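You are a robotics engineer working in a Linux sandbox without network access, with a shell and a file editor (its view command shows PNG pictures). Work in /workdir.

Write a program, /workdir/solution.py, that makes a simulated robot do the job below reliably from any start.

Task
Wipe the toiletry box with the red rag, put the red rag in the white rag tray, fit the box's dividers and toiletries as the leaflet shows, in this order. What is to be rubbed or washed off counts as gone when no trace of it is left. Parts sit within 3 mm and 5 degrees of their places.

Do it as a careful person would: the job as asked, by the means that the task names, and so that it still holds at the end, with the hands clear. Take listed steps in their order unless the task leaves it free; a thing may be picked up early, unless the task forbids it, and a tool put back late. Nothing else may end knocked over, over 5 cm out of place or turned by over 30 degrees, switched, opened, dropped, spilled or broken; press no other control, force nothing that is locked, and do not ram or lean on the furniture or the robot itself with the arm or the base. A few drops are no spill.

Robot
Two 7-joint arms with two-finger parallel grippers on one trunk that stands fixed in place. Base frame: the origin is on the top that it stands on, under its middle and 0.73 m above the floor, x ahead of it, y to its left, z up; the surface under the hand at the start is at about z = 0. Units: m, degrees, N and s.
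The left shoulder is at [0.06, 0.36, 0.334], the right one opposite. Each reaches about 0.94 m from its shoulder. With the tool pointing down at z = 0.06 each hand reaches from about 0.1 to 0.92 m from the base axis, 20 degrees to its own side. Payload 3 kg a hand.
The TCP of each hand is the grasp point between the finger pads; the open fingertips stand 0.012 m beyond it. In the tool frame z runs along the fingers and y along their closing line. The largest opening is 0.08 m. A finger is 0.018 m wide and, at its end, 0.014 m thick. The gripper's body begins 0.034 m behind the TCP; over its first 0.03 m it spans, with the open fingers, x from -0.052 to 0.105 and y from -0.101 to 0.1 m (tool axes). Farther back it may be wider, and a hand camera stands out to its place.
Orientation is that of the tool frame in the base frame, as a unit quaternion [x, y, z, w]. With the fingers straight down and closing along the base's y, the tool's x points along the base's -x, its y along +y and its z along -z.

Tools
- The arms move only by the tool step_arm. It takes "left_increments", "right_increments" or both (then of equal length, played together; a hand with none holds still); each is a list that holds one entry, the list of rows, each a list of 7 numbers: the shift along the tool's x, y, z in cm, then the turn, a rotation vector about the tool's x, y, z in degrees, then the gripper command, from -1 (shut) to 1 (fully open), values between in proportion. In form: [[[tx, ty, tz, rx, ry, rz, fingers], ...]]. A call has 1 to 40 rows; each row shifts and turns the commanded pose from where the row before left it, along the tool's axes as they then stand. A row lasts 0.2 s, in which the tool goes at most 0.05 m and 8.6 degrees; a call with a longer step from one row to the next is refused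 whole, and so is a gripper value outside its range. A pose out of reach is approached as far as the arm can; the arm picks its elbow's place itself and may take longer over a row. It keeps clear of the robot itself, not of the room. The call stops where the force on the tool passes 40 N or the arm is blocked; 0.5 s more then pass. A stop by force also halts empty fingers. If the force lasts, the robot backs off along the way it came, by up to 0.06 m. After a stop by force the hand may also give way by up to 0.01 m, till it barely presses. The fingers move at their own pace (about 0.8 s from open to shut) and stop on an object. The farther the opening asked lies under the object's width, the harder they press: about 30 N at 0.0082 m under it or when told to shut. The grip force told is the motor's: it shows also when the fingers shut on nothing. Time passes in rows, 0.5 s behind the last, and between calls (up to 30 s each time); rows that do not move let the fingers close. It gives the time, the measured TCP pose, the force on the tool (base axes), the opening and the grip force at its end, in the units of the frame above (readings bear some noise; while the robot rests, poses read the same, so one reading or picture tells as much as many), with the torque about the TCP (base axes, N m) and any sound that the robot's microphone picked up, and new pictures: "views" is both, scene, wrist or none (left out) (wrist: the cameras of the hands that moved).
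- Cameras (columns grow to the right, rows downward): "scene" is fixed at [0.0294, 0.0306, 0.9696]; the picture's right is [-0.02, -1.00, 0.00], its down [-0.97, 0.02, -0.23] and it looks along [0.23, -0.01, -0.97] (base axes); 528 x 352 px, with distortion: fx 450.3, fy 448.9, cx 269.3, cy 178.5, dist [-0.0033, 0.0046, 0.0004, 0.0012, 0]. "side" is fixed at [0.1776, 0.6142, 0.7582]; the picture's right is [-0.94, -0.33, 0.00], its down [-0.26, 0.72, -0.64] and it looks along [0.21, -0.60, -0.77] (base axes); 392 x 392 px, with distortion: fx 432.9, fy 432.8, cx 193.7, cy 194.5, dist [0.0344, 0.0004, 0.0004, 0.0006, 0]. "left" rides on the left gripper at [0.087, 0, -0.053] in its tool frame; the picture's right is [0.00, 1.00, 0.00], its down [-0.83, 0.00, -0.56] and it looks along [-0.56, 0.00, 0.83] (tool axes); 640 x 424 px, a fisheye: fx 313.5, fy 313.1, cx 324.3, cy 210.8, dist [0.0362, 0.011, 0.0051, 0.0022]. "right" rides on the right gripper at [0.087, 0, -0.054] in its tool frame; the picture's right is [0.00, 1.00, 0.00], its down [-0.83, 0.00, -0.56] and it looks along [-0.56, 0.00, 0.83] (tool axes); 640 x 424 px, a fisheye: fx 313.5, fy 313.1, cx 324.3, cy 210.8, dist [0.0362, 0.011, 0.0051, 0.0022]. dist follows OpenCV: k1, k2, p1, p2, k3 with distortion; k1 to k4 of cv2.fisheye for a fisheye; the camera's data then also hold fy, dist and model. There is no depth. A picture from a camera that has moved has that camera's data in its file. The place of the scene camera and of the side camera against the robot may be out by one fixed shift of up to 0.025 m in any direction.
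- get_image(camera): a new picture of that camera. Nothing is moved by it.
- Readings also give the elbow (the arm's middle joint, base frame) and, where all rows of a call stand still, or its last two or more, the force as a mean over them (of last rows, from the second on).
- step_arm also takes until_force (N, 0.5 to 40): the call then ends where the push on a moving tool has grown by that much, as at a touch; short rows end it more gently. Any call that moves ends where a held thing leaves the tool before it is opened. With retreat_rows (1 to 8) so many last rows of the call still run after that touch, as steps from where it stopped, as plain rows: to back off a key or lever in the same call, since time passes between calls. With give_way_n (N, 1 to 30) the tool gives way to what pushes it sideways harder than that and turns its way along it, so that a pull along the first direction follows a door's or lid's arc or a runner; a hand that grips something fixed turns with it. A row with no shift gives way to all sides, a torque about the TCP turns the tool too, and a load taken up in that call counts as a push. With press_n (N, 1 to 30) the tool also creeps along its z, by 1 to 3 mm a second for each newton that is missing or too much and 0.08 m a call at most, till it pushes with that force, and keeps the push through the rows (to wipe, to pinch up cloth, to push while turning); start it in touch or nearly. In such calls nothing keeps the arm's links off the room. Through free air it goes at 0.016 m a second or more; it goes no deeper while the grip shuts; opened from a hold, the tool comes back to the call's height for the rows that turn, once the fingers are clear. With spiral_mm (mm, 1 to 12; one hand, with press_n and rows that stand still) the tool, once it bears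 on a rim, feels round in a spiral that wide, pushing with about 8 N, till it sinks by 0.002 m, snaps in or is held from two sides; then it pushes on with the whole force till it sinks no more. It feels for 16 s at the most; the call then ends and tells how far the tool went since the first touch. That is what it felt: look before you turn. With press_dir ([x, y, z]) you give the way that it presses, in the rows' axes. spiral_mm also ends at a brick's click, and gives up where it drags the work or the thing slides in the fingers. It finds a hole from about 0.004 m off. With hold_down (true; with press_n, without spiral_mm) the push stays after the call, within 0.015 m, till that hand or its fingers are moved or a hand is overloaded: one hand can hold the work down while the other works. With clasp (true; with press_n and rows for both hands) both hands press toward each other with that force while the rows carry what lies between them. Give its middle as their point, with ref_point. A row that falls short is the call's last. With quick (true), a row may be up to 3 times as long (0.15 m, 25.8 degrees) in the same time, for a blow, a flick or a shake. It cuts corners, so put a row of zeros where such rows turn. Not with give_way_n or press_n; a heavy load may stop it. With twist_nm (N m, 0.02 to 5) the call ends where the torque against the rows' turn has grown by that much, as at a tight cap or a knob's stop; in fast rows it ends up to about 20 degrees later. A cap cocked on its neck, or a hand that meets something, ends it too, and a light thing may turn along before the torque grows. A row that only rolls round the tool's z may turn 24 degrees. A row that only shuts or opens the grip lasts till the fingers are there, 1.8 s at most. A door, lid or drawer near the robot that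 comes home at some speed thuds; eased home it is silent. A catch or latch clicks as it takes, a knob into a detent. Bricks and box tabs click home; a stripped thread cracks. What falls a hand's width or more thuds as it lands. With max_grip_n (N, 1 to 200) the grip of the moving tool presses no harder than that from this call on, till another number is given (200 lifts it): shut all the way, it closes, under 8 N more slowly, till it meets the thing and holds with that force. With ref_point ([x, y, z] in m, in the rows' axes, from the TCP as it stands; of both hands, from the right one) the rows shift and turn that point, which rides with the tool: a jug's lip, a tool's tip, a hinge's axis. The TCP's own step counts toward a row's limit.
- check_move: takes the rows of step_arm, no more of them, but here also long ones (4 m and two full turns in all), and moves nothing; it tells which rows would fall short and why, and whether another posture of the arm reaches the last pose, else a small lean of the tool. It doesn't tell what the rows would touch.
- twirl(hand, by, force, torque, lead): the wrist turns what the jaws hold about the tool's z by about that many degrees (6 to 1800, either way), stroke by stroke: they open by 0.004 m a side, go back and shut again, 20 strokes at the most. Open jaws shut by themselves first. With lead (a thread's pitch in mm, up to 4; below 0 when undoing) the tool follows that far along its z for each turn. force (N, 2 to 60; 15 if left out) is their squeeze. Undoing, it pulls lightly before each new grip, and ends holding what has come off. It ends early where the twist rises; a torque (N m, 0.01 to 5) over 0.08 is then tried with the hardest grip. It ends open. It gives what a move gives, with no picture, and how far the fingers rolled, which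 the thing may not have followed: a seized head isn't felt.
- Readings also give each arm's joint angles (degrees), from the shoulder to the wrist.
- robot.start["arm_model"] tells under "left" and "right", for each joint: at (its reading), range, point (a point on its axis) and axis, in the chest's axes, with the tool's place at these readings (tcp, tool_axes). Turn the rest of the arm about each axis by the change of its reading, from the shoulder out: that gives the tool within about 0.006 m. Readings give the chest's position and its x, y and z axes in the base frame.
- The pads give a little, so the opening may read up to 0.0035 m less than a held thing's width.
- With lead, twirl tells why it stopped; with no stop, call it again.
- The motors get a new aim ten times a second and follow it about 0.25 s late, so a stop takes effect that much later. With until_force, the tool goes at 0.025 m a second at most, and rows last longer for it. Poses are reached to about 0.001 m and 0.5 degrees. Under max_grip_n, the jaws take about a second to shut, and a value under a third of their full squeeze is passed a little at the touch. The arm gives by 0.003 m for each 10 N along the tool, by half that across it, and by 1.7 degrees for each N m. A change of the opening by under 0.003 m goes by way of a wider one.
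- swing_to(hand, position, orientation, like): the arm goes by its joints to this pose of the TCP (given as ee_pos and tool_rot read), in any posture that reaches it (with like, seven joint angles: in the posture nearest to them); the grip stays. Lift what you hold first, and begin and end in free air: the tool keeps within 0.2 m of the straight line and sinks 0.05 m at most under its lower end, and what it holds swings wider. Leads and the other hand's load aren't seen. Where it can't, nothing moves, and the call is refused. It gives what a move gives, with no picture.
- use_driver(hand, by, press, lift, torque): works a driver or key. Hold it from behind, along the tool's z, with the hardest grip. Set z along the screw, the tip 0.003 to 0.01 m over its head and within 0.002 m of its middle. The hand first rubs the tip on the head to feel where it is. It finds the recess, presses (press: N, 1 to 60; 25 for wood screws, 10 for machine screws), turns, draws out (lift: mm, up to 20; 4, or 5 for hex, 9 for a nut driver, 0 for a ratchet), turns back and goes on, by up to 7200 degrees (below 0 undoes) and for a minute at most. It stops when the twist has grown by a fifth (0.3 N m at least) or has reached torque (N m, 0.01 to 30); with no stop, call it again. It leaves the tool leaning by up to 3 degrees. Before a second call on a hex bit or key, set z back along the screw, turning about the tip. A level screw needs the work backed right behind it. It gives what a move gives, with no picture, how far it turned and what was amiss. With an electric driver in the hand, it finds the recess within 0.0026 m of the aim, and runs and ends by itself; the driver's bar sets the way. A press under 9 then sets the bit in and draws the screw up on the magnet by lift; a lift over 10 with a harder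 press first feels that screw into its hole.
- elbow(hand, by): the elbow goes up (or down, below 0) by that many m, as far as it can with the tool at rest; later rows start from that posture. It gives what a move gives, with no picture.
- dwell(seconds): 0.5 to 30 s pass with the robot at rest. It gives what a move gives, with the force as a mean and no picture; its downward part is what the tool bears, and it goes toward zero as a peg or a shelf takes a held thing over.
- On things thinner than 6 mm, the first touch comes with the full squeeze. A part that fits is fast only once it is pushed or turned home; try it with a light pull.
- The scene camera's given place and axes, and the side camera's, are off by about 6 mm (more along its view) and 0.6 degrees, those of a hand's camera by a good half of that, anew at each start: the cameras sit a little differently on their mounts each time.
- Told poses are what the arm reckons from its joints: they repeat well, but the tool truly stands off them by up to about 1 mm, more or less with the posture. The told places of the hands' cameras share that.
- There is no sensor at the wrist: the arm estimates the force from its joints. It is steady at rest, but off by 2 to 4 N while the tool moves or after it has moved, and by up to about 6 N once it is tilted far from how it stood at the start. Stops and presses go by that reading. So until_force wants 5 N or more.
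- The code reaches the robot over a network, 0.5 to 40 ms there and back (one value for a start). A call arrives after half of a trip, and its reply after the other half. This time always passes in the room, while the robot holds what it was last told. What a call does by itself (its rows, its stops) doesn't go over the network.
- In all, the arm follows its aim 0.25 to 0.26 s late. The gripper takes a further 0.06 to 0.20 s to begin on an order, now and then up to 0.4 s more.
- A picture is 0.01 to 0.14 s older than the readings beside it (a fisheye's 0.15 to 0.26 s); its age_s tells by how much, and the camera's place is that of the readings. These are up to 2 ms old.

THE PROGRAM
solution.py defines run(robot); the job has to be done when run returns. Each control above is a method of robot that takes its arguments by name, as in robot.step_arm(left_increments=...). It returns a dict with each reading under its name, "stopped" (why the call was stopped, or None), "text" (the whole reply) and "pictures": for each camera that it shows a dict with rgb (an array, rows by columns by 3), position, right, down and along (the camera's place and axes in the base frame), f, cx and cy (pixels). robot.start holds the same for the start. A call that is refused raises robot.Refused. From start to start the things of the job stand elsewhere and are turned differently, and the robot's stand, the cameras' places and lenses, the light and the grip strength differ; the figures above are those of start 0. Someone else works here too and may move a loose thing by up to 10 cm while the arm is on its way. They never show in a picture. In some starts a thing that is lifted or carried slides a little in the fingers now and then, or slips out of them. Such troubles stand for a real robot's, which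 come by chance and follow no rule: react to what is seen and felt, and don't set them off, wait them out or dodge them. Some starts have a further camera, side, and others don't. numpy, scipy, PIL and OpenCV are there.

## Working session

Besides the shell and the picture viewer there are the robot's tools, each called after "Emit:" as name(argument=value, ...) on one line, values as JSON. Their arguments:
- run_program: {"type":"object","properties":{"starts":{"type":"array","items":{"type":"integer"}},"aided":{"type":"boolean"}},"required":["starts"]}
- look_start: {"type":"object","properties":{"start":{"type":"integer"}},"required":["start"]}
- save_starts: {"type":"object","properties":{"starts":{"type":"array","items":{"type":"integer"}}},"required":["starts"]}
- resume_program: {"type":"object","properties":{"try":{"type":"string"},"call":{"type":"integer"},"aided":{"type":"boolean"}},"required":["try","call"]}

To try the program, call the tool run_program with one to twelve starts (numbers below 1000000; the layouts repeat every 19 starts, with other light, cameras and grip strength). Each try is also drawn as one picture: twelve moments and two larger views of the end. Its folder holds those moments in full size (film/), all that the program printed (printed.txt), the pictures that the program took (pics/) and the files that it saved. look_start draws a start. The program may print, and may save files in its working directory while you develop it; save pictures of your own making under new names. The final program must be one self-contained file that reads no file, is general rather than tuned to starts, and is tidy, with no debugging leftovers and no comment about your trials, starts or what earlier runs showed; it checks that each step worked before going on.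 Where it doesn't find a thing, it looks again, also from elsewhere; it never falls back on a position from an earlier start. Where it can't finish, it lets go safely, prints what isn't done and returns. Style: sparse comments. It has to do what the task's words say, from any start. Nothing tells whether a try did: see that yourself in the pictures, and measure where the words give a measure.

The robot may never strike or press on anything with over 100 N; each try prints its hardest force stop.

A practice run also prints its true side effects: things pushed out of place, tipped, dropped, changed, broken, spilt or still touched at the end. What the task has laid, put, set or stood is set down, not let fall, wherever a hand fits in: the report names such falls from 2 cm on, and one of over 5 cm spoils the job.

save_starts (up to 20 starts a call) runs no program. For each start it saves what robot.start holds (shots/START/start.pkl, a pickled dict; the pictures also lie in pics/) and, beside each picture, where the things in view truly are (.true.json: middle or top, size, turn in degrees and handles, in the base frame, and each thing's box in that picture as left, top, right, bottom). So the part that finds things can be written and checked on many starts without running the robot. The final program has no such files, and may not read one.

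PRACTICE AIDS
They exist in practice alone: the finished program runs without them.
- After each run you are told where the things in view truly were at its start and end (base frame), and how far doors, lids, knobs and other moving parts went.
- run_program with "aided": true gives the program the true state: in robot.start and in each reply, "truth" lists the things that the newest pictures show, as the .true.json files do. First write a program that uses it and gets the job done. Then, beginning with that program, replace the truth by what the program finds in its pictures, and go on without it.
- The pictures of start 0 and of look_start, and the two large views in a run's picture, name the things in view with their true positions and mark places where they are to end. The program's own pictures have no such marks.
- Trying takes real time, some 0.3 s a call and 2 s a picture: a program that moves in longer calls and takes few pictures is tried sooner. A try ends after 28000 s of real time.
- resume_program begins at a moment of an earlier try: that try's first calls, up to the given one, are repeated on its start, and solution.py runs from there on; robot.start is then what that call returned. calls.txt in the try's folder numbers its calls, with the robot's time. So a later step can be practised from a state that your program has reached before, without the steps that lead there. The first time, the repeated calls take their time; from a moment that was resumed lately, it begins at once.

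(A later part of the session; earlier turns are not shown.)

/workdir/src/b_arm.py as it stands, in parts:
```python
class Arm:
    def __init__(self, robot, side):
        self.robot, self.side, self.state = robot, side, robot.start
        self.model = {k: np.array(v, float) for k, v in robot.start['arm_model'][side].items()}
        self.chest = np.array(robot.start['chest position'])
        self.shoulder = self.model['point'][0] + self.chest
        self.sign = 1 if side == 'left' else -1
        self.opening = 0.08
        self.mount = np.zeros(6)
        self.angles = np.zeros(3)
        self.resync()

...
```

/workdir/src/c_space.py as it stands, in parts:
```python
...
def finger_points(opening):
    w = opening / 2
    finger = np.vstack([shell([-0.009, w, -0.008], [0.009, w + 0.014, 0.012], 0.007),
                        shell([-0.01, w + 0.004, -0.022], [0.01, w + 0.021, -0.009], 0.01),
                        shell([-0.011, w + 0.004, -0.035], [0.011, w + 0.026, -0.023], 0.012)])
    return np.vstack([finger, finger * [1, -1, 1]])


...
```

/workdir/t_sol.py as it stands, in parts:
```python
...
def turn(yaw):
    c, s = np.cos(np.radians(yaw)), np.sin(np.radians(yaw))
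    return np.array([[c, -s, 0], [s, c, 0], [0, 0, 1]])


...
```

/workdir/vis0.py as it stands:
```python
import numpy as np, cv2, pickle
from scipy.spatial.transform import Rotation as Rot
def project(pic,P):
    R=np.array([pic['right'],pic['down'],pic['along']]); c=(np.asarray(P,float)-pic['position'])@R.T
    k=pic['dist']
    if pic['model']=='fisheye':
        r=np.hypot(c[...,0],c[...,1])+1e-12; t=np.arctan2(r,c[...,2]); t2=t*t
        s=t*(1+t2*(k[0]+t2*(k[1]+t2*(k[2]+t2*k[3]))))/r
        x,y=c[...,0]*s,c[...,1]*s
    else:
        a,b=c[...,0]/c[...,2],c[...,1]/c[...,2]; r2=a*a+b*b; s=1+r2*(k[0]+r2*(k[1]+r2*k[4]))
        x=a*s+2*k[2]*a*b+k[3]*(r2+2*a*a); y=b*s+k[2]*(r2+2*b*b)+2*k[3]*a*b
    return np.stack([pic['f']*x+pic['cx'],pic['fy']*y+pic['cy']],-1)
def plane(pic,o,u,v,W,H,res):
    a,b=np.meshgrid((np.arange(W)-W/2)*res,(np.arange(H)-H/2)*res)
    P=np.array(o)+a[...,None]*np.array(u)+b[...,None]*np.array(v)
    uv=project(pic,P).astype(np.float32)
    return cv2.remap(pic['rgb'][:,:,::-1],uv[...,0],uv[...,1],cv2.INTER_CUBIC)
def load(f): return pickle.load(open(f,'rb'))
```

Emit:
run_program(starts=[4,5,6,8,9,10,11,13,14,16,17,18], aided=true)

```text
start 4: the program ran to its end; ended at 50 s after 29 calls; force stops 0; side effects: none; picture: runs/011_start4/film.png
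truly, at the start (base frame, m): red rag middle [0.306, 0.362, 0.016], its own corners [[0.238, 0.418, 0.001], [0.245, 0.37, 0.001], [0.366, 0.278, 0.001], [0.37, 0.42, 0.002]], 42% lying open; toiletry box middle [0.205, 0.142, 0.04], turned -21.0 degrees; white rag tray top [0.44, 0.357, 0.004], turned -92.0 degrees; short divider middle [0.234, -0.012, 0.03], turned 4.0 degrees; short divider middle [0.237, -0.052, 0.03], turned 4.0 degrees; long divider middle [0.24, -0.092, 0.03], turned 4.0 degrees; toner bottle middle [0.187, -0.229, 0.069], turned 48.0 degrees; lotion bottle middle [0.396, -0.194, 0.055], turned 121.0 degrees; balm pot middle [0.419, 0.057, 0.034], turned -70.0 degrees; toiletry leaflet middle [0.629, 0.131, 0.133], turned -90.0 degrees; white rag tray middle [0.44, 0.357, 0.013], turned -92.0 degrees
truly, at the end (base frame, m): red rag middle [0.306, 0.362, 0.016], its own corners [[0.238, 0.418, 0.001], [0.245, 0.37, 0.001], [0.366, 0.278, 0.001], [0.37, 0.42, 0.002]], 42% lying open; toiletry box middle [0.205, 0.142, 0.04], turned -21.0 degrees; white rag tray top [0.44, 0.357, 0.004], turned -92.0 degrees; short divider middle [0.234, -0.012, 0.03], turned 4.0 degrees; short divider middle [0.237, -0.052, 0.03], turned 4.0 degrees; long divider middle [0.24, -0.092, 0.03], turned 4.0 degrees; toner bottle middle [0.187, -0.229, 0.069], turned 48.0 degrees; lotion bottle middle [0.396, -0.194, 0.055], turned 121.0 degrees; balm pot middle [0.419, 0.057, 0.034], turned -70.0 degrees; white rag tray middle [0.44, 0.357, 0.013], turned -92.0 degrees; low wall middle [0.29, -0.48, 0.049], turned 0.0 degrees; drawer knob middle [0.435, -0.51, 0.028], turned 90.0 degrees; drawer knob middle [0.435, -0.463, 0.028], turned 90.0 degrees; low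 wall middle [0.29, -0.44, 0.049], turned 0.0 degrees; upper divider middle [0.29, -0.36, 0.068], turned 0.0 degrees; low wall middle [0.29, -0.4, 0.049], turned 0.0 degrees

start 5: the program ran to its end; ended at 51 s after 29 calls; force stops 0; side effects: none; picture: runs/011_start5/film.png
truly, at the start (base frame, m): red rag middle [0.305, 0.362, 0.017], its own corners [[0.24, 0.418, 0.001], [0.245, 0.37, 0.001], [0.364, 0.278, 0.001], [0.358, 0.434, 0.016]], 43% lying open; toiletry box middle [0.366, 0.135, 0.04], turned 21.0 degrees; white rag tray top [0.435, 0.365, 0.004], turned -90.0 degrees; short divider middle [0.358, -0.051, 0.03], turned -1.0 degrees; short divider middle [0.357, -0.091, 0.03], turned -1.0 degrees; long divider middle [0.356, -0.131, 0.03], turned -1.0 degrees; toner bottle middle [0.48, -0.026, 0.069], turned -172.0 degrees; lotion bottle middle [0.474, -0.203, 0.055], turned 100.0 degrees; balm pot middle [0.263, -0.19, 0.034], turned -92.0 degrees; toiletry leaflet middle [0.629, 0.13, 0.133], turned -90.0 degrees; white rag tray middle [0.435, 0.365, 0.013], turned -90.0 degrees; divider holder middle [0.357, -0.091, 0.01], turned -1.0 degrees; ring peg middle [0.435, -0.27, 0.028], turned -90.0 degrees; ring peg middle [0.435, -0.31, 0.028], turned -90.0 degrees; tall side middle [0.29, -0.28, 0.081], turned 0.0 degrees; ring peg middle [0.435, -0.35, 0.028], turned -90.0 degrees
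truly, at the end (base frame, m): red rag middle [0.305, 0.362, 0.017], its own corners [[0.24, 0.418, 0.001], [0.245, 0.37, 0.001], [0.364, 0.278, 0.001], [0.358, 0.434, 0.016]], 43% lying open; toiletry box middle [0.366, 0.135, 0.04], turned 21.0 degrees; white rag tray top [0.435, 0.365, 0.004], turned -90.0 degrees; short divider middle [0.358, -0.051, 0.03], turned -1.0 degrees; short divider middle [0.357, -0.091, 0.03], turned -1.0 degrees; long divider middle [0.356, -0.131, 0.03], turned -1.0 degrees; toner bottle middle [0.48, -0.026, 0.069], turned -172.0 degrees; lotion bottle middle [0.474, -0.203, 0.055], turned 100.0 degrees; balm pot middle [0.263, -0.19, 0.034], turned -92.0 degrees; white rag tray middle [0.435, 0.365, 0.013], turned -90.0 degrees; low wall middle [0.29, -0.48, 0.049], turned 0.0 degrees; drawer knob middle [0.435, -0.51, 0.028], turned 90.0 degrees; drawer knob middle [0.435, -0.463, 0.028], turned 90.0 degrees; low wall middle [0.29, -0.44, 0.049], turned 0.0 degrees; upper divider middle [0.29, -0.36, 0.068], turned 0.0 degrees; low wall middle [0.29, -0.4, 0.049], turned 0.0 degrees

start 6: the program ran to its end; ended at 51 s after 29 calls; force stops 0; side effects: none; picture: runs/011_start6/film.png
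truly, at the start (base frame, m): red rag middle [0.306, 0.364, 0.014], its own corners [[0.223, 0.403, 0.001], [0.245, 0.369, 0.001], [0.368, 0.279, 0.001], [0.385, 0.438, 0.001]], 47% lying open; toiletry box middle [0.224, 0.108, 0.04], turned 174.0 degrees; white rag tray top [0.468, 0.399, 0.004], turned -109.0 degrees; short divider middle [0.288, -0.021, 0.03], turned -4.0 degrees; short divider middle [0.285, -0.061, 0.03], turned -4.0 degrees; long divider middle [0.282, -0.101, 0.03], turned -4.0 degrees; toner bottle middle [0.181, -0.29, 0.069], turned 129.0 degrees; lotion bottle middle [0.41, 0.125, 0.055], turned 65.0 degrees; balm pot middle [0.233, -0.183, 0.034], turned 54.0 degrees; toiletry leaflet middle [0.57, 0.036, 0.133], turned -95.0 degrees; white rag tray middle [0.468, 0.399, 0.013], turned -109.0 degrees; ring peg middle [0.435, -0.27, 0.028], turned -90.0 degrees; ring peg middle [0.435, -0.31, 0.028], turned -90.0 degrees; divider holder middle [0.285, -0.061, 0.01], turned -4.0 degrees; ring peg middle [0.435, -0.35, 0.028], turned -90.0 degrees; tall side middle [0.29, -0.28, 0.081], turned 0.0 degrees
truly, at the end (base frame, m): red rag middle [0.306, 0.364, 0.014], its own corners [[0.223, 0.403, 0.001], [0.245, 0.369, 0.001], [0.368, 0.279, 0.001], [0.385, 0.438, 0.001]], 47% lying open; toiletry box middle [0.224, 0.108, 0.04], turned 174.0 degrees; white rag tray top [0.468, 0.399, 0.004], turned -109.0 degrees; short divider middle [0.288, -0.021, 0.03], turned -4.0 degrees; short divider middle [0.285, -0.061, 0.03], turned -4.0 degrees; long divider middle [0.282, -0.101, 0.03], turned -4.0 degrees; toner bottle middle [0.181, -0.29, 0.069], turned 129.0 degrees; lotion bottle middle [0.41, 0.125, 0.055], turned 65.0 degrees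; balm pot middle [0.233, -0.183, 0.034], turned 54.0 degrees; white rag tray middle [0.468, 0.399, 0.013], turned -109.0 degrees; low wall middle [0.29, -0.48, 0.049], turned 0.0 degrees; drawer knob middle [0.435, -0.51, 0.028], turned 90.0 degrees; drawer knob middle [0.435, -0.463, 0.028], turned 90.0 degrees; low wall middle [0.29, -0.44, 0.049], turned 0.0 degrees; upper divider middle [0.29, -0.36, 0.068], turned 0.0 degrees; low wall middle [0.29, -0.4, 0.049], turned 0.0 degrees

start 8: the program ran to its end; ended at 50 s after 29 calls; force stops 0; side effects: none; picture: runs/011_start8/film.png
truly, at the start (base frame, m): red rag middle [0.305, 0.262, 0.017], its own corners [[0.24, 0.318, 0.001], [0.245, 0.27, 0.001], [0.364, 0.178, 0.001], [0.358, 0.334, 0.016]], 43% lying open; toiletry box middle [0.308, -0.008, 0.04], turned 180.0 degrees; white rag tray top [0.435, 0.265, 0.004], turned -90.0 degrees; short divider middle [0.346, -0.138, 0.03], turned 10.0 degrees; short divider middle [0.352, -0.177, 0.03], turned 10.0 degrees; long divider middle [0.359, -0.217, 0.03], turned 10.0 degrees; toner bottle middle [0.153, -0.164, 0.069], turned 39.0 degrees; lotion bottle middle [0.162, -0.245, 0.055], turned -120.0 degrees; balm pot middle [0.272, -0.311, 0.034], turned -77.0 degrees; ring peg middle [0.435, -0.37, 0.028], turned -90.0 degrees; toiletry leaflet middle [0.626, 0.003, 0.133], turned -89.0 degrees; ring peg middle [0.435, -0.41, 0.028], turned -90.0 degrees; divider holder middle [0.352, -0.177, 0.01], turned 10.0 degrees; white rag tray middle [0.435, 0.265, 0.013], turned -90.0 degrees; ring peg middle [0.435, -0.45, 0.028], turned -90.0 degrees; tall side middle [0.29, -0.38, 0.081], turned 0.0 degrees
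truly, at the end (base frame, m): red rag middle [0.305, 0.262, 0.017], its own corners [[0.24, 0.318, 0.001], [0.245, 0.27, 0.001], [0.364, 0.178, 0.001], [0.358, 0.334, 0.016]], 43% lying open; toiletry box middle [0.308, -0.008, 0.04], turned 180.0 degrees; white rag tray top [0.435, 0.265, 0.004], turned -90.0 degrees; short divider middle [0.346, -0.138, 0.03], turned 10.0 degrees; short divider middle [0.352, -0.177, 0.03], turned 10.0 degrees; long divider middle [0.359, -0.217, 0.03], turned 10.0 degrees; toner bottle middle [0.153, -0.164, 0.069], turned 39.0 degrees; lotion bottle middle [0.162, -0.245, 0.055], turned -120.0 degrees; balm pot middle [0.272, -0.311, 0.034], turned -77.0 degrees; white rag tray middle [0.435, 0.265, 0.013], turned -90.0 degrees; upper divider middle [0.29, -0.46, 0.068], turned 0.0 degrees; tall side middle [0.29, -0.42, 0.081], turned 0.0 degrees; tall side middle [0.29, -0.38, 0.081], turned 0.0 degrees; low wall middle [0.29, -0.5, 0.049], turned 0.0 degrees; low wall middle [0.29, -0.54, 0.049], turned 0.0 degrees; ring peg middle [0.435, -0.45, 0.028], turned -90.0 degrees

start 9: the program ran to its end; ended at 52 s after 29 calls; force stops 0; side effects: none; picture: runs/011_start9/film.png
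truly, at the start (base frame, m): red rag middle [0.305, 0.362, 0.017], its own corners [[0.24, 0.418, 0.001], [0.245, 0.37, 0.001], [0.364, 0.278, 0.001], [0.358, 0.434, 0.016]], 43% lying open; toiletry box middle [0.28, 0.119, 0.04], turned -90.0 degrees; white rag tray top [0.435, 0.365, 0.004], turned -90.0 degrees; short divider middle [0.224, -0.056, 0.03], turned -26.0 degrees; short divider middle [0.206, -0.092, 0.03], turned -26.0 degrees; long divider middle [0.189, -0.128, 0.03], turned -26.0 degrees; toner bottle middle [0.362, -0.208, 0.069], turned 10.0 degrees; lotion bottle middle [0.524, -0.155, 0.055], turned -6.0 degrees; balm pot middle [0.373, -0.097, 0.034], turned -45.0 degrees; toiletry leaflet middle [0.624, 0.123, 0.133], turned -88.0 degrees; white rag tray middle [0.435, 0.365, 0.013], turned -90.0 degrees; ring peg middle [0.435, -0.27, 0.028], turned -90.0 degrees; ring peg middle [0.435, -0.31, 0.028], turned -90.0 degrees
truly, at the end (base frame, m): red rag middle [0.305, 0.362, 0.017], its own corners [[0.24, 0.418, 0.001], [0.245, 0.37, 0.001], [0.364, 0.278, 0.001], [0.358, 0.434, 0.016]], 43% lying open; toiletry box middle [0.28, 0.119, 0.04], turned -90.0 degrees; white rag tray top [0.435, 0.365, 0.004], turned -90.0 degrees; short divider middle [0.224, -0.056, 0.03], turned -26.0 degrees; short divider middle [0.206, -0.092, 0.03], turned -26.0 degrees; long divider middle [0.189, -0.128, 0.03], turned -26.0 degrees; toner bottle middle [0.362, -0.208, 0.069], turned 10.0 degrees; lotion bottle middle [0.524, -0.155, 0.055], turned -6.0 degrees; balm pot middle [0.373, -0.097, 0.034], turned -45.0 degrees; white rag tray middle [0.435, 0.365, 0.013], turned -90.0 degrees; low wall middle [0.29, -0.48, 0.049], turned 0.0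 degrees; drawer knob middle [0.435, -0.51, 0.028], turned 90.0 degrees; drawer knob middle [0.435, -0.463, 0.028], turned 90.0 degrees; low wall middle [0.29, -0.44, 0.049], turned 0.0 degrees; upper divider middle [0.29, -0.36, 0.068], turned 0.0 degrees; low wall middle [0.29, -0.4, 0.049], turned 0.0 degrees

start 10: the program ran to its end; ended at 49 s after 29 calls; force stops 0; side effects: none; picture: runs/011_start10/film.png
truly, at the start (base frame, m): red rag middle [0.305, 0.362, 0.017], its own corners [[0.24, 0.418, 0.001], [0.245, 0.37, 0.001], [0.364, 0.278, 0.001], [0.357, 0.434, 0.016]], 43% lying open; toiletry box middle [0.255, 0.161, 0.04], turned 12.0 degrees; white rag tray top [0.435, 0.365, 0.004], turned -90.0 degrees; short divider middle [0.29, -0.016, 0.03], turned 1.0 degrees; short divider middle [0.291, -0.056, 0.03], turned 1.0 degrees; long divider middle [0.292, -0.096, 0.03], turned 1.0 degrees; toner bottle middle [0.418, -0.198, 0.069], turned 139.0 degrees; lotion bottle middle [0.38, 0.027, 0.055], turned -83.0 degrees; balm pot middle [0.156, -0.159, 0.034], turned 148.0 degrees; toiletry leaflet middle [0.628, 0.09, 0.133], turned -90.0 degrees; white rag tray middle [0.435, 0.365, 0.013], turned -90.0 degrees; address label middle [0.28, 0.8, 0.075], turned -90.0 degrees; label feeder middle [0.306, 0.8, 0.038], turned -90.0 degrees; ring peg middle [0.435, -0.27, 0.028], turned -90.0 degrees
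truly, at the end (base frame, m): red rag middle [0.305, 0.362, 0.017], its own corners [[0.24, 0.418, 0.001], [0.245, 0.37, 0.001], [0.364, 0.278, 0.001], [0.357, 0.434, 0.016]], 43% lying open; toiletry box middle [0.255, 0.161, 0.04], turned 12.0 degrees; white rag tray top [0.435, 0.365, 0.004], turned -90.0 degrees; short divider middle [0.29, -0.016, 0.03], turned 1.0 degrees; short divider middle [0.291, -0.056, 0.03], turned 1.0 degrees; long divider middle [0.292, -0.096, 0.03], turned 1.0 degrees; toner bottle middle [0.418, -0.198, 0.069], turned 139.0 degrees; lotion bottle middle [0.38, 0.027, 0.055], turned -83.0 degrees; balm pot middle [0.156, -0.159, 0.034], turned 148.0 degrees; white rag tray middle [0.435, 0.365, 0.013], turned -90.0 degrees; drawer knob middle [0.435, -0.51, 0.028], turned 90.0 degrees; low wall middle [0.29, -0.48, 0.049], turned 0.0 degrees; drawer knob middle [0.435, -0.463, 0.028], turned 90.0 degrees; low wall middle [0.29, -0.44, 0.049], turned 0.0 degrees; upper divider middle [0.29, -0.36, 0.068], turned 0.0 degrees; low wall middle [0.29, -0.4, 0.049], turned 0.0 degrees

start 11: the program ran to its end; ended at 51 s after 29 calls; force stops 0; side effects: none; picture: runs/011_start11/film.png
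truly, at the start (base frame, m): red rag middle [0.305, 0.262, 0.017], its own corners [[0.24, 0.318, 0.001], [0.245, 0.27, 0.001], [0.365, 0.178, 0.001], [0.358, 0.334, 0.016]], 43% lying open; toiletry box middle [0.319, 0.033, 0.04], turned -82.0 degrees; white rag tray top [0.435, 0.265, 0.004], turned -90.0 degrees; short divider middle [0.291, -0.147, 0.03], turned -9.0 degrees; short divider middle [0.284, -0.187, 0.03], turned -9.0 degrees; long divider middle [0.278, -0.226, 0.03], turned -9.0 degrees; toner bottle middle [0.357, -0.314, 0.069], turned -44.0 degrees; lotion bottle middle [0.11, -0.234, 0.055], turned -32.0 degrees; balm pot middle [0.447, -0.221, 0.034], turned 109.0 degrees; toiletry leaflet middle [0.624, 0.009, 0.133], turned -90.0 degrees; ring peg middle [0.435, -0.37, 0.028], turned -90.0 degrees; ring peg middle [0.435, -0.41, 0.028], turned -90.0 degrees; tall side middle [0.29, -0.38, 0.081], turned 0.0 degrees; white rag tray middle [0.435, 0.265, 0.013], turned -90.0 degrees; ring peg middle [0.435, -0.45, 0.028], turned -90.0 degrees; tall side middle [0.29, -0.42, 0.081], turned 0.0 degrees
truly, at the end (base frame, m): red rag middle [0.305, 0.262, 0.017], its own corners [[0.24, 0.318, 0.001], [0.245, 0.27, 0.001], [0.365, 0.178, 0.001], [0.358, 0.334, 0.016]], 43% lying open; toiletry box middle [0.319, 0.033, 0.04], turned -82.0 degrees; white rag tray top [0.435, 0.265, 0.004], turned -90.0 degrees; short divider middle [0.291, -0.147, 0.03], turned -9.0 degrees; short divider middle [0.284, -0.187, 0.03], turned -9.0 degrees; long divider middle [0.278, -0.226, 0.03], turned -9.0 degrees; toner bottle middle [0.357, -0.314, 0.069], turned -44.0 degrees; lotion bottle middle [0.11, -0.234, 0.055], turned -32.0 degrees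; balm pot middle [0.447, -0.221, 0.034], turned 109.0 degrees; white rag tray middle [0.435, 0.265, 0.013], turned -90.0 degrees; upper divider middle [0.29, -0.46, 0.068], turned 0.0 degrees; tall side middle [0.29, -0.42, 0.081], turned 0.0 degrees; tall side middle [0.29, -0.38, 0.081], turned 0.0 degrees; low wall middle [0.29, -0.5, 0.049], turned 0.0 degrees; low wall middle [0.29, -0.54, 0.049], turned 0.0 degrees; ring peg middle [0.435, -0.45, 0.028], turned -90.0 degrees

start 13: the program ran to its end; ended at 49 s after 29 calls; force stops 0; side effects: none; picture: runs/011_start13/film.png
truly, at the start (base frame, m): red rag middle [0.305, 0.262, 0.017], its own corners [[0.24, 0.318, 0.001], [0.245, 0.27, 0.001], [0.364, 0.178, 0.001], [0.358, 0.334, 0.016]], 43% lying open; toiletry box middle [0.214, 0.042, 0.04], turned -138.0 degrees; white rag tray top [0.435, 0.265, 0.004], turned -90.0 degrees; short divider middle [0.297, -0.142, 0.03], turned 0.0 degrees; short divider middle [0.297, -0.182, 0.03], turned 0.0 degrees; long divider middle [0.296, -0.222, 0.03], turned 0.0 degrees; toner bottle middle [0.485, -0.057, 0.069], turned -109.0 degrees; lotion bottle middle [0.504, -0.311, 0.055], turned -163.0 degrees; balm pot middle [0.408, -0.281, 0.034], turned -10.0 degrees; light switch rocker middle [0.735, 0.35, 0.463], turned to 7.0 degrees (shut -7.0, open 7.0); white rag tray middle [0.435, 0.265, 0.013], turned -90.0 degrees; toiletry leaflet middle [0.627, 0.049, 0.133], turned -89.0 degrees; ring peg middle [0.435, -0.37, 0.028], turned -90.0 degrees; ring peg middle [0.435, -0.41, 0.028], turned -90.0 degrees; tall side middle [0.29, -0.38, 0.081], turned 0.0 degrees; divider holder middle [0.297, -0.182, 0.01], turned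 0.0 degrees
truly, at the end (base frame, m): red rag middle [0.305, 0.262, 0.017], its own corners [[0.24, 0.318, 0.001], [0.245, 0.27, 0.001], [0.364, 0.178, 0.001], [0.358, 0.334, 0.016]], 43% lying open; toiletry box middle [0.214, 0.042, 0.04], turned -138.0 degrees; white rag tray top [0.435, 0.265, 0.004], turned -90.0 degrees; short divider middle [0.297, -0.142, 0.03], turned 0.0 degrees; short divider middle [0.297, -0.182, 0.03], turned 0.0 degrees; long divider middle [0.296, -0.222, 0.03], turned 0.0 degrees; toner bottle middle [0.485, -0.057, 0.069], turned -109.0 degrees; lotion bottle middle [0.504, -0.311, 0.055], turned -163.0 degrees; balm pot middle [0.408, -0.281, 0.034], turned -10.0 degrees; white rag tray middle [0.435, 0.265, 0.013], turned -90.0 degrees; upper divider middle [0.29, -0.46, 0.068], turned 0.0 degrees; tall side middle [0.29, -0.42, 0.081], turned 0.0 degrees; tall side middle [0.29, -0.38, 0.081], turned 0.0 degrees; low wall middle [0.29, -0.5, 0.049], turned 0.0 degrees; low wall middle [0.29, -0.54, 0.049], turned 0.0 degrees; ring peg middle [0.435, -0.45, 0.028], turned -90.0 degrees
truly, parts that move: light switch rocker turns from -7 (shut) to 7 (open) degrees: 7 at the start, 7 to 7 on the way, 7 at the end

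start 14: the program ran to its end; ended at 49 s after 29 calls; force stops 0; side effects: none; picture: runs/011_start14/film.png
truly, at the start (base frame, m): red rag middle [0.255, 0.162, 0.017], its own corners [[0.19, 0.218, 0.001], [0.195, 0.17, 0.001], [0.314, 0.078, 0.001], [0.308, 0.234, 0.016]], 43% lying open; toiletry box middle [0.198, -0.045, 0.04], turned -83.0 degrees; white rag tray top [0.385, 0.165, 0.004], turned -90.0 degrees; short divider middle [0.258, -0.24, 0.03], turned 28.0 degrees; short divider middle [0.277, -0.275, 0.03], turned 28.0 degrees; long divider middle [0.296, -0.31, 0.03], turned 28.0 degrees; toner bottle middle [0.351, -0.123, 0.069], turned 145.0 degrees; lotion bottle middle [0.132, -0.22, 0.055], turned 76.0 degrees; balm pot middle [0.441, -0.35, 0.034], turned -8.0 degrees; toiletry leaflet middle [0.571, -0.048, 0.133], turned -91.0 degrees; light switch rocker middle [0.684, 0.25, 0.463], turned to 7.0 degrees (shut -7.0, open 7.0); white rag tray middle [0.385, 0.165, 0.013], turned -90.0 degrees; ring peg middle [0.385, -0.47, 0.028], turned -90.0 degrees; ring peg middle [0.385, -0.51, 0.028], turned -90.0 degrees; ring peg middle [0.385, -0.55, 0.028], turned -90.0 degrees; tall side middle [0.24, -0.48, 0.081], turned 0.0 degrees
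truly, at the end (base frame, m): red rag middle [0.255, 0.162, 0.017], its own corners [[0.19, 0.218, 0.001], [0.195, 0.17, 0.001], [0.314, 0.078, 0.001], [0.308, 0.234, 0.016]], 43% lying open; toiletry box middle [0.198, -0.045, 0.04], turned -83.0 degrees; white rag tray top [0.385, 0.165, 0.004], turned -90.0 degrees; short divider middle [0.258, -0.24, 0.03], turned 28.0 degrees; short divider middle [0.277, -0.275, 0.03], turned 28.0 degrees; long divider middle [0.296, -0.31, 0.03], turned 28.0 degrees; toner bottle middle [0.351, -0.123, 0.069], turned 145.0 degrees; lotion bottle middle [0.132, -0.22, 0.055], turned 76.0 degrees; balm pot middle [0.441, -0.35, 0.034], turned -8.0 degrees; white rag tray middle [0.385, 0.165, 0.013], turned -90.0 degrees; tall side middle [0.24, -0.52, 0.081], turned 0.0 degrees; tall side middle [0.24, -0.48, 0.081], turned 0.0 degrees; ring peg middle [0.385, -0.51, 0.028], turned -90.0 degrees; toiletry leaflet middle [0.571, -0.048, 0.133], turned -91.0 degrees; ring peg middle [0.385, -0.47, 0.028], turned -90.0 degrees; ring peg middle [0.385, -0.55, 0.028], turned -90.0 degrees
truly, parts that move: light switch rocker turns from -7 (shut) to 7 (open) degrees: 7 at the start, 7 to 7 on the way, 7 at the end

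start 16: the program ran to its end; ended at 51 s after 29 calls; force stops 0; side effects: none; picture: runs/011_start16/film.png
truly, at the start (base frame, m): red rag middle [0.305, 0.262, 0.017], its own corners [[0.24, 0.318, 0.001], [0.245, 0.27, 0.001], [0.364, 0.178, 0.001], [0.358, 0.334, 0.016]], 43% lying open; toiletry box middle [0.258, 0.046, 0.04], turned -96.0 degrees; white rag tray top [0.435, 0.265, 0.004], turned -90.0 degrees; short divider middle [0.35, -0.14, 0.03], turned -24.0 degrees; short divider middle [0.334, -0.177, 0.03], turned -24.0 degrees; long divider middle [0.318, -0.213, 0.03], turned -24.0 degrees; toner bottle middle [0.414, -0.041, 0.069], turned -22.0 degrees; lotion bottle middle [0.463, -0.29, 0.055], turned 54.0 degrees; balm pot middle [0.334, -0.314, 0.034], turned -97.0 degrees; ring peg middle [0.435, -0.37, 0.028], turned -90.0 degrees; divider holder middle [0.334, -0.177, 0.01], turned -24.0 degrees; toiletry leaflet middle [0.629, 0.03, 0.133], turned -90.0 degrees; ring peg middle [0.435, -0.41, 0.028], turned -90.0 degrees; tall side middle [0.29, -0.38, 0.081], turned 0.0 degrees; white rag tray middle [0.435, 0.265, 0.013], turned -90.0 degrees; ring peg middle [0.435, -0.45, 0.028], turned -90.0 degrees
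truly, at the end (base frame, m): red rag middle [0.305, 0.262, 0.017], its own corners [[0.24, 0.318, 0.001], [0.245, 0.27, 0.001], [0.364, 0.178, 0.001], [0.358, 0.334, 0.016]], 43% lying open; toiletry box middle [0.258, 0.046, 0.04], turned -96.0 degrees; white rag tray top [0.435, 0.265, 0.004], turned -90.0 degrees; short divider middle [0.35, -0.14, 0.03], turned -24.0 degrees; short divider middle [0.334, -0.177, 0.03], turned -24.0 degrees; long divider middle [0.318, -0.213, 0.03], turned -24.0 degrees; toner bottle middle [0.414, -0.041, 0.069], turned -22.0 degrees; lotion bottle middle [0.463, -0.29, 0.055], turned 54.0 degrees; balm pot middle [0.334, -0.314, 0.034], turned -97.0 degrees; white rag tray middle [0.435, 0.265, 0.013], turned -90.0 degrees; upper divider middle [0.29, -0.46, 0.068], turned 0.0 degrees; tall side middle [0.29, -0.42, 0.081], turned 0.0 degrees; tall side middle [0.29, -0.38, 0.081], turned 0.0 degrees; low wall middle [0.29, -0.5, 0.049], turned 0.0 degrees; low wall middle [0.29, -0.54, 0.049], turned 0.0 degrees; ring peg middle [0.435, -0.45, 0.028], turned -90.0 degrees

start 17: the program ran to its end; ended at 51 s after 29 calls; force stops 0; side effects: none; picture: runs/011_start17/film.png
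truly, at the start (base frame, m): red rag middle [0.255, 0.362, 0.017], its own corners [[0.19, 0.418, 0.001], [0.195, 0.37, 0.001], [0.314, 0.278, 0.001], [0.308, 0.434, 0.016]], 43% lying open; toiletry box middle [0.235, 0.121, 0.04], turned -87.0 degrees; white rag tray top [0.385, 0.365, 0.004], turned -90.0 degrees; short divider middle [0.13, -0.038, 0.03], turned -1.0 degrees; short divider middle [0.129, -0.078, 0.03], turned -1.0 degrees; long divider middle [0.129, -0.118, 0.03], turned -1.0 degrees; toner bottle middle [0.372, 0.101, 0.069], turned -130.0 degrees; lotion bottle middle [0.287, -0.077, 0.055], turned -106.0 degrees; balm pot middle [0.457, -0.174, 0.034], turned 133.0 degrees; toiletry leaflet middle [0.573, 0.106, 0.133], turned -88.0 degrees; white rag tray middle [0.385, 0.365, 0.013], turned -90.0 degrees
truly, at the end (base frame, m): red rag middle [0.255, 0.362, 0.017], its own corners [[0.19, 0.418, 0.001], [0.195, 0.37, 0.001], [0.314, 0.278, 0.001], [0.308, 0.434, 0.016]], 43% lying open; toiletry box middle [0.235, 0.121, 0.04], turned -87.0 degrees; white rag tray top [0.385, 0.365, 0.004], turned -90.0 degrees; short divider middle [0.13, -0.038, 0.03], turned -1.0 degrees; short divider middle [0.129, -0.078, 0.03], turned -1.0 degrees; long divider middle [0.129, -0.118, 0.03], turned -1.0 degrees; toner bottle middle [0.372, 0.101, 0.069], turned -130.0 degrees; lotion bottle middle [0.287, -0.077, 0.055], turned -106.0 degrees; balm pot middle [0.457, -0.174, 0.034], turned 133.0 degrees; white rag tray middle [0.385, 0.365, 0.013], turned -90.0 degrees; cubby leaflet middle [0.569, -0.48, 0.133], turned -90.0 degrees; drawer knob middle [0.385, -0.51, 0.028], turned 90.0 degrees; drawer knob middle [0.385, -0.463, 0.028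], turned 90.0 degrees; wedge key middle [0.386, -0.422, 0.024], turned 0.0 degrees; low wall middle [0.24, -0.48, 0.049], turned 0.0 degrees; low wall middle [0.24, -0.44, 0.049], turned 0.0 degrees

start 18: the program ran to its end; ended at 50 s after 29 calls; force stops 0; side effects: none; picture: runs/011_start18/film.png
truly, at the start (base frame, m): red rag middle [0.305, 0.361, 0.017], its own corners [[0.24, 0.418, 0.001], [0.245, 0.37, 0.001], [0.367, 0.28, 0.001], [0.36, 0.43, 0.009]], 42% lying open; toiletry box middle [0.329, 0.133, 0.04], turned -8.0 degrees; white rag tray top [0.441, 0.355, 0.004], turned -88.0 degrees; short divider middle [0.263, -0.024, 0.03], turned -11.0 degrees; short divider middle [0.255, -0.063, 0.03], turned -11.0 degrees; long divider middle [0.248, -0.102, 0.03], turned -11.0 degrees; toner bottle middle [0.413, -0.02, 0.069], turned -114.0 degrees; lotion bottle middle [0.366, -0.19, 0.055], turned 169.0 degrees; balm pot middle [0.165, -0.196, 0.034], turned 119.0 degrees; toiletry leaflet middle [0.629, 0.127, 0.133], turned -91.0 degrees; white rag tray middle [0.441, 0.355, 0.013], turned -88.0 degrees; ring peg middle [0.435, -0.27, 0.028], turned -90.0 degrees; ring peg middle [0.435, -0.31, 0.028], turned -90.0 degrees; ring peg middle [0.435, -0.35, 0.028], turned -90.0 degrees; address label middle [0.28, 0.8, 0.075], turned -90.0 degrees
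truly, at the end (base frame, m): red rag middle [0.305, 0.361, 0.017], its own corners [[0.24, 0.418, 0.001], [0.245, 0.37, 0.001], [0.367, 0.28, 0.001], [0.36, 0.43, 0.009]], 42% lying open; toiletry box middle [0.329, 0.133, 0.04], turned -8.0 degrees; white rag tray top [0.441, 0.355, 0.004], turned -88.0 degrees; short divider middle [0.263, -0.024, 0.03], turned -11.0 degrees; short divider middle [0.255, -0.063, 0.03], turned -11.0 degrees; long divider middle [0.248, -0.102, 0.03], turned -11.0 degrees; toner bottle middle [0.413, -0.02, 0.069], turned -114.0 degrees; lotion bottle middle [0.366, -0.19, 0.055], turned 169.0 degrees; balm pot middle [0.165, -0.196, 0.034], turned 119.0 degrees; white rag tray middle [0.441, 0.355, 0.013], turned -88.0 degrees; drawer knob middle [0.435, -0.51, 0.028], turned 90.0 degrees; low wall middle [0.29, -0.48, 0.049], turned 0.0 degrees; drawer knob middle [0.435, -0.463, 0.028], turned 90.0 degrees; low wall middle [0.29, -0.44, 0.049], turned 0.0 degrees; upper divider middle [0.29, -0.36, 0.068], turned 0.0 degrees; low wall middle [0.29, -0.4, 0.049], turned 0.0 degrees
```

```bash
cd /workdir && cat > data.py <<'EOF'
import pickle,glob,json,numpy as np,re
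def truth(start):
    T={}
    for f in sorted(glob.glob(f'/workdir/shots/{start%19}/pics/*.true.json')):
        for t in json.load(open(f))['things']:
            if 'centre' not in t: continue
            L=T.setdefault(t['name'],[])
            if not any(np.allclose(t['centre'],u['centre'],atol=.003) for u in L): L.append(t)
    return T
def logs(pat='runs/01[01]_start*'):
    out=[]
    for d in glob.glob('/workdir/'+pat):
        out.append((int(re.search(r'start(\d+)',d).group(1)),d))
    for s,d in sorted(out): yield s,pickle.load(open(d+'/log.pkl','rb'))
EOF
python3 - <<'EOF'
from data import *
from vis0 import project
import cv2
np.set_printoptions(suppress=True,linewidth=220,precision=2)
ims=[]
for s,log in logs():
    T=truth(s); g=np.stack(np.meshgrid(np.arange(.1,.45,.005),np.arange(-.3,.55,.005)),-1).reshape(-1,2)
    ok=np.ones(len(g),bool)
    for n,L in T.items():
        for t in L: ok&=np.linalg.norm(g-t['centre'][:2],axis=1)>(.15 if 'box' in n else .1)
    g=np.c_[g[ok],np.zeros(ok.sum())]; o=[]
    for e in log:
        u=project(e['pic'],g).round().astype(int); k=(u[:,0]>30)&(u[:,0]<610)&(u[:,1]>0)&(u[:,1]<290)
        if k.sum()<30: continue
        c=np.median(e['pic']['rgb'][u[k,1],u[k,0]],0); o.append('%s%3d,%+.2f,%+.2f'%(e['side'][0],c[1],np.log(c[0]/c[1]),np.log(c[2]/c[1])))
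    print(s,' '.join(o[:4]+o[5:6]+o[-2:]))
    ims.append(cv2.resize(log[2]['pic']['rgb'][:,:,::-1],None,fx=.5,fy=.5,interpolation=cv2.INTER_AREA))
ims.append(ims[0]*0); cv2.imwrite('v/m.png',np.vstack([np.hstack(ims[i:i+4]) for i in range(0,16,4)]))
EOF
```

```text
1 l 91,-0.15,-0.06 r104,-0.19,-0.05 r 97,-0.19,-0.05 r103,-0.18,-0.05 r 78,-0.17,-0.01 l 81,-0.16,-0.05 l 86,-0.16,-0.06
2 l 87,-0.15,-0.06 r 93,-0.09,-0.08 r 86,-0.11,-0.08 r102,-0.09,-0.07 r109,-0.10,-0.09 l 82,-0.16,-0.08 l 82,-0.16,-0.06
3 l120,-0.03,-0.18 r112,-0.08,-0.12 r115,-0.08,-0.13 r105,-0.08,-0.12 r102,-0.08,-0.13 l107,-0.01,-0.17 l128,-0.03,-0.18
4 l 91,-0.08,-0.12 r 93,-0.04,-0.11 r105,-0.07,-0.11 r112,-0.06,-0.10 r 87,-0.07,-0.10 l104,-0.10,-0.12 l 91,-0.08,-0.12
5 l 91,-0.10,-0.06 r 89,-0.14,-0.03 r 91,-0.13,-0.03 r 69,-0.16,-0.03 r 85,-0.13,-0.04 l 97,-0.12,-0.06 l 98,-0.10,-0.05
6 l110,-0.09,-0.10 r115,-0.05,-0.13 r112,-0.06,-0.13 r101,-0.05,-0.12 r112,-0.05,-0.12 l102,-0.10,-0.10 l113,-0.09,-0.10
8 l 93,-0.10,-0.13 r 87,-0.08,-0.15 r 91,-0.08,-0.14 r101,-0.07,-0.15 r 79,-0.08,-0.14 l 61,-0.09,-0.12 l 84,-0.10,-0.14
9 l109,-0.10,-0.07 r104,-0.13,-0.06 r107,-0.13,-0.06 r 91,-0.10,-0.09 r 88,-0.13,-0.05 l 99,-0.12,-0.07 l108,-0.10,-0.07
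10 l 85,-0.11,-0.07 r 89,-0.09,-0.06 r105,-0.11,-0.07 r 95,-0.10,-0.05 r 82,-0.10,-0.05 l 89,-0.12,-0.07 l 93,-0.10,-0.07
11 l106,-0.13,-0.09 r104,-0.07,-0.08 r112,-0.06,-0.08 r 96,-0.08,-0.09 r103,-0.07,-0.08 l 81,-0.12,-0.09 l104,-0.12,-0.09
13 l102,-0.09,-0.09 r113,-0.11,-0.07 r104,-0.12,-0.08 r134,-0.12,-0.09 r105,-0.11,-0.07 l 90,-0.09,-0.08 l 90,-0.09,-0.09
14 l 90,-0.13,-0.07 r 86,-0.10,-0.08 r 88,-0.11,-0.10 r115,-0.11,-0.08 r104,-0.10,-0.08 l 96,-0.13,-0.08 l107,-0.14,-0.09
16 l121,-0.19,-0.06 r106,-0.12,-0.07 r117,-0.13,-0.08 r115,-0.13,-0.08 r121,-0.13,-0.07 l103,-0.20,-0.07 l110,-0.19,-0.07
17 l104,-0.09,-0.14 r117,-0.08,-0.12 r112,-0.08,-0.10 r 99,-0.07,-0.11 r 41,-0.08,-0.10 l112,-0.09,-0.15 l 92,-0.08,-0.14
18 l102,-0.11,-0.08 r 99,-0.05,-0.11 r104,-0.07,-0.11 r 77,-0.04,-0.12 r 78,-0.05,-0.09 l112,-0.12,-0.08 l108,-0.11,-0.08
```

View /workdir/v/m.png

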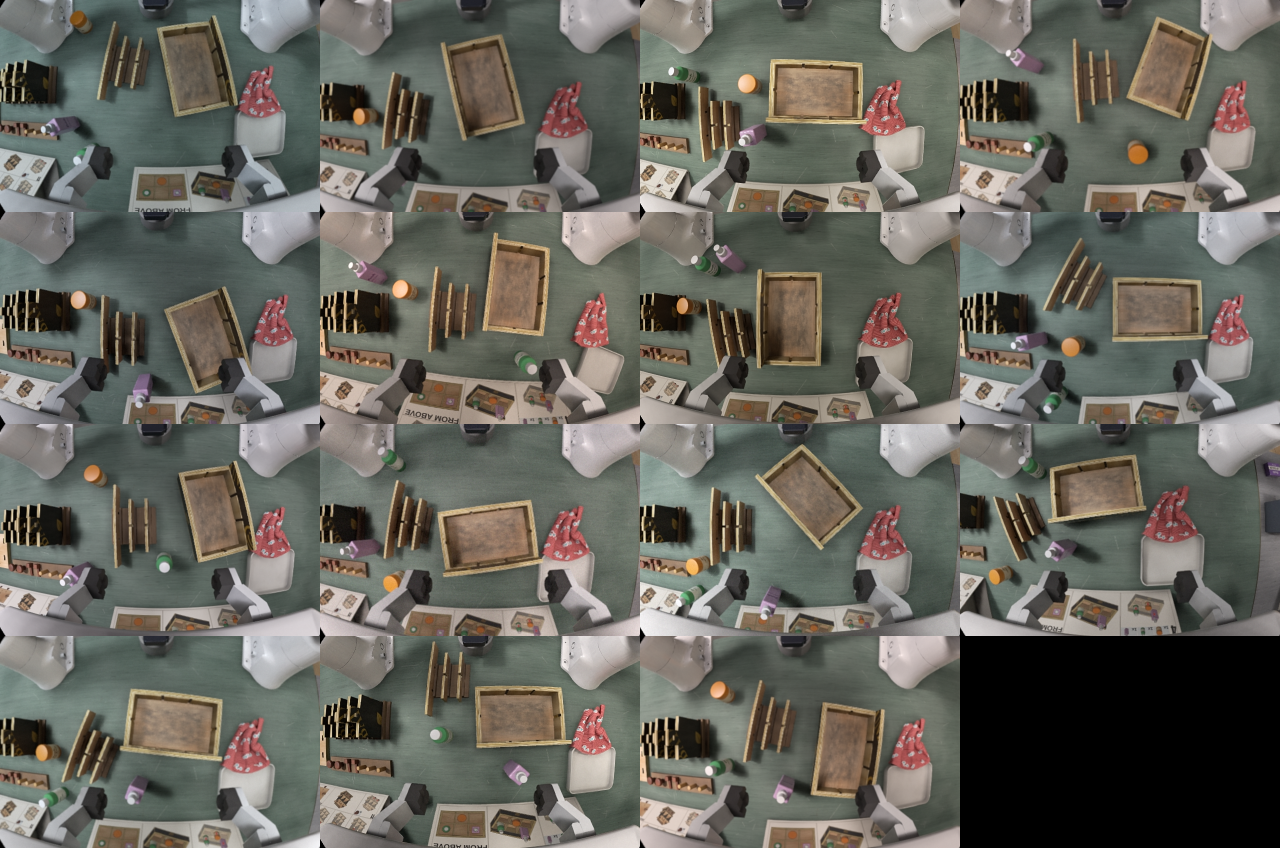

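```bash
cd /workdir && cat > src/d_shot.py <<'EOF'

class Shot:
    """A hand camera's picture, white-balanced on the table."""

    def __init__(self, picture, arm):
        self.arm, self.pose = arm, arm.pose
        self.lens = picture['dist']
        self.focal = np.array([picture['f'], picture['fy']])
        self.centre = np.array([picture['cx'], picture['cy']])
        self.told_origin = np.array(picture['position'], float)
        frame = np.array([picture['right'], picture['down'], picture['along']]).T
        self.told_frame = Rotation.from_matrix(frame).as_matrix()
        self.place()
        self.tcp, self.tool = arm.position, arm.rotation
        self.size = np.array(picture['rgb'].shape[1::-1])
        self.open = self.unblocked(arm.width)
        self.balance(picture['rgb'].astype(np.float32))

    def place(self, mount=None, nudge=np.zeros(6)):
        mount = self.arm.mount if mount is None else mount
        self.origin = self.told_origin + self.told_frame @ mount[:3] + nudge[:3]
        self.frame = (Rotation.from_rotvec(nudge[3:]).as_matrix() @ self.told_frame
                      @ Rotation.from_rotvec(mount[3:]).as_matrix())

    def bend(self, angle):
        k, a2 = self.lens, angle * angle
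        return 1 + a2 * (k[0] + a2 * (k[1] + a2 * (k[2] + a2 * k[3])))

    def project(self, points):
        local = (points - self.origin) @ self.frame
        radius = np.hypot(local[..., 0], local[..., 1]) + 1e-12
        angle = np.arctan2(radius, local[..., 2])
        return local[..., :2] * (angle * self.bend(angle) / radius)[..., None] * self.focal + self.centre

    def rays(self, pixels):
        flat = (pixels - self.centre) / self.focal
        angle = radius = np.linalg.norm(flat, axis=-1, keepdims=True) + 1e-12
        for _ in range(8):
            angle = radius / self.bend(angle)
        return np.concatenate([flat / radius * np.sin(angle), np.cos(angle)], -1) @ self.frame.T

    def on_level(self, pixels, height):
        rays = self.rays(pixels)
        return self.origin + rays * ((height - self.origin[2]) / np.minimum(rays[..., 2], -1e-3))[..., None]

    def pick(self, image, pixels, mode=cv2.INTER_LINEAR):
        flat = np.clip(pixels.reshape(-1, 2), -99, 2000).astype(np.float32)
        padded = np.vstack([flat, np.zeros((-len(flat) % 1024, 2), np.float32)]).reshape(-1, 1024, 2)
        values = cv2.remap(np.asarray(image, np.float32), padded, None, mode)
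        return values.reshape(-1, *image.shape[2:])[:len(flat)].reshape(*pixels.shape[:-1], *image.shape[2:])

    def sample(self, image, points):
        return self.pick(image, self.project(points))

    def sees(self, points):
        return self.sample(self.open, points) > 0.99

    def outline(self, points, grow=0):
        mask = np.zeros(self.size[::-1], np.uint8)
        hull = cv2.convexHull(np.int32(np.clip(self.project(points), -3000, 3000)))
        cv2.fillConvexPoly(mask, hull, 1)
        if grow:
            cv2.polylines(mask, [hull], True, 1, 2 * grow)
        return mask > 0

    def unblocked(self, width):
        free = np.zeros(self.size[::-1], bool)
        free[3:-3, 3:-3] = True
        fingers = finger_points(width)
        for side in (fingers[fingers[:, 1] > 0], fingers[fingers[:, 1] < 0]):
            for part in (side[side[:, 2] > -0.015], side[side[:, 2] < -0.007]):
                free &= ~self.outline(self.tcp + part @ self.tool.T, 7)
        columns, rows = np.meshgrid(np.arange(self.size[0]), np.arange(self.size[1]))
        u, v = (columns - self.centre[0]) / self.focal[0], (rows - self.centre[1]) / self.focal[1]
        return free & (v < 0.6 - 0.17 * u * u) & (np.hypot(u, v) < 1.14)

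    def balance(self, rgb):
        smooth = cv2.GaussianBlur(rgb, (0, 0), 1.2) + 4
        pixels = np.stack(np.meshgrid(np.arange(0, self.size[0], 4), np.arange(0, self.size[1], 4)), -1).reshape(-1, 2)
        ground = self.on_level(pixels, 0)
        colours = smooth[pixels[:, 1], pixels[:, 0]]
        tint = np.log(colours[:, ::2] / colours[:, 1:2])
        table = (self.open[pixels[:, 1], pixels[:, 0]] & (abs(ground[:, 0] - 0.25) < 0.3) & (abs(ground[:, 1]) < 0.6)
                 & (tint.sum(1) < -0.11) & (tint.min(1) > -0.3) & (tint.max(1) < 0.05) & (colours[:, 1] > 35))
        if table.sum() > 200:
            self.arm.table_colour = np.median(colours[table], 0)
        gain = np.float32([90, 100, 92] / self.arm.table_colour)
        self.rgb, smooth = rgb * gain, smooth * gain
        self.grey = cv2.GaussianBlur(self.rgb @ np.float32([0.45, 0.4, 0.15]), (0, 0), 0.6)
        self.light = smooth[..., 1] / 100
        self.red, self.blue = np.log(smooth[..., 0] / smooth[..., 1]), np.log(smooth[..., 2] / smooth[..., 1])

EOF
sed -i 's/        self.mount = np.zeros(6)/        self.mount = np.zeros(6)\n        self.table_colour = np.array([90.0, 100, 92])/' src/b_arm.py
cat >> data.py <<'EOF'
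class FakeArm:
    def __init__(s,side): s.side=side; s.mount=np.zeros(6); s.table_colour=np.array([90.,100,92])
def shots(log,S):
    arms={k:FakeArm(k) for k in('left','right')}; out={}
    for e in log:
        a=arms[e['side']]; a.pose=e['pose']; a.position=e['pos']; a.rotation=e['rot']; a.width=e['width']
        out[e['name']]=S.Shot(e['pic'],a)
    return out,arms
EOF
cat src/[a-d]_*.py > t_sol.py; python3 - <<'EOF'
from data import *
import t_sol as S, cv2, time
from t_sol import *
np.set_printoptions(suppress=True,linewidth=220,precision=2)
acc={}; ims=[]
for s,log in logs():
    T=truth(s); t=time.time(); sh,_=shots(log,S); t=time.time()-t
    def at(n,loc,views,tag,k=0):
        o=T[n][k]; P=np.array([*o['centre'][:2],0])+np.array(loc)@turn(o.get('yaw',0)).T
        for v in views:
            x=sh[v]; ok=x.sees(P)
            if ok.any(): acc.setdefault(tag,[]).append(np.c_[x.sample(x.red,P),x.sample(x.blue,P),x.sample(x.light,P)][ok])
    at('balm pot',[[0,0,.068]],['s1','s2','balm pot'],'balm top')
    at('balm pot',[[0,0,.05]],['s1','s2','div'],'balm 50')
    at('lotion bottle',[[0,0,.075]],['s2','div'],'lotion 75')
    at('lotion bottle',[[0,0,.11]],['s1','s2','lotion bottle'],'lotion cap')
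    at('toner bottle',[[0,0,.04],[0,0,.07]],['s2','div'],'toner side')
    at('white rag tray',[[0,.03,.004],[.04,.03,.004],[-.04,.03,.004]],['s0','rag'],'tray')
    at('red rag',[[0,0,.02],[.02,0,.02],[.02,.02,.02],[-.02,0,.02]],['s0','rag'],'rag')
    at('toiletry box',[[0,0,.006],[.08,0.04,.006]],['s2','box0'],'floor')
    for v in('s1','s2','div'):
        o=T['long divider'][0]; x=sh[v]
        P=np.array([*o['centre'][:2],0])+np.array([[[a,b,.052] for b in np.arange(-.008,.008,.001)] for a in(-.05,0,.05)])@turn(o['yaw']).T
        k=x.sample(x.light,P).argmax(1); P=P[np.arange(3),k]; acc.setdefault('ply',[]).append(np.c_[x.sample(x.red,P),x.sample(x.blue,P),x.sample(x.light,P)][x.sees(P)])
    x=sh['s1']; im=np.clip(x.rgb[:,:,::-1],0,255).astype(np.uint8); im[~x.open]//=2
    tab=(abs(x.red+x.blue+.19)<.09)&(abs(x.red-x.blue+.02)<.13)&(x.light>.3); im[tab]=im[tab]//2+np.uint8([127,0,0])
    ims.append(cv2.resize(im,None,fx=.66,fy=.66))
print(t)
for k,v in acc.items():
    v=np.vstack(v); print('%-11s'%k,len(v),*[np.percentile(v[:,i],[3,15,50,85,97]) for i in range(3)])
cv2.imwrite('v/m.png',np.vstack([np.hstack(ims[i:i+3]) for i in range(0,9,3)]))
EOF
```

```text
0.14512062072753906
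balm top    42 [0.17 0.25 0.33 0.42 0.47] [-1.09 -0.88 -0.51 -0.35 -0.17] [1.02 1.11 1.47 1.75 1.95]
balm 50     38 [0.12 0.2  0.3  0.4  0.5 ] [-1.01 -0.78 -0.46 -0.19 -0.12] [0.94 1.13 1.51 1.86 2.08]
lotion cap  41 [-0.03 -0.01  0.01  0.01  0.02] [-0.01 -0.    0.01  0.02  0.04] [1.34 1.66 1.93 2.16 2.27]
toner side  38 [0.15 0.18 0.22 0.26 0.27] [0.12 0.13 0.16 0.19 0.22] [0.51 0.65 0.81 1.27 1.51]
tray        90 [0.01 0.02 0.02 0.03 0.04] [-0.04 -0.04 -0.03 -0.02 -0.01] [1.6  1.66 1.8  1.98 2.07]
rag         120 [0.38 0.58 0.72 0.83 0.87] [-0.06 -0.04 -0.02  0.01  0.01] [0.4  0.46 0.6  0.94 1.1 ]
floor       59 [0.14 0.15 0.17 0.19 0.23] [-0.25 -0.2  -0.18 -0.15 -0.14] [0.45 0.61 0.99 1.09 1.21]
ply         134 [0.05 0.07 0.09 0.11 0.12] [-0.28 -0.26 -0.23 -0.21 -0.17] [1.13 1.38 1.63 1.78 1.91]
lotion 75   13 [-0.53 -0.48 -0.29 -0.04  0.01] [-0.42 -0.37 -0.27 -0.03  0.  ] [0.78 0.91 1.07 1.33 2.05]
```

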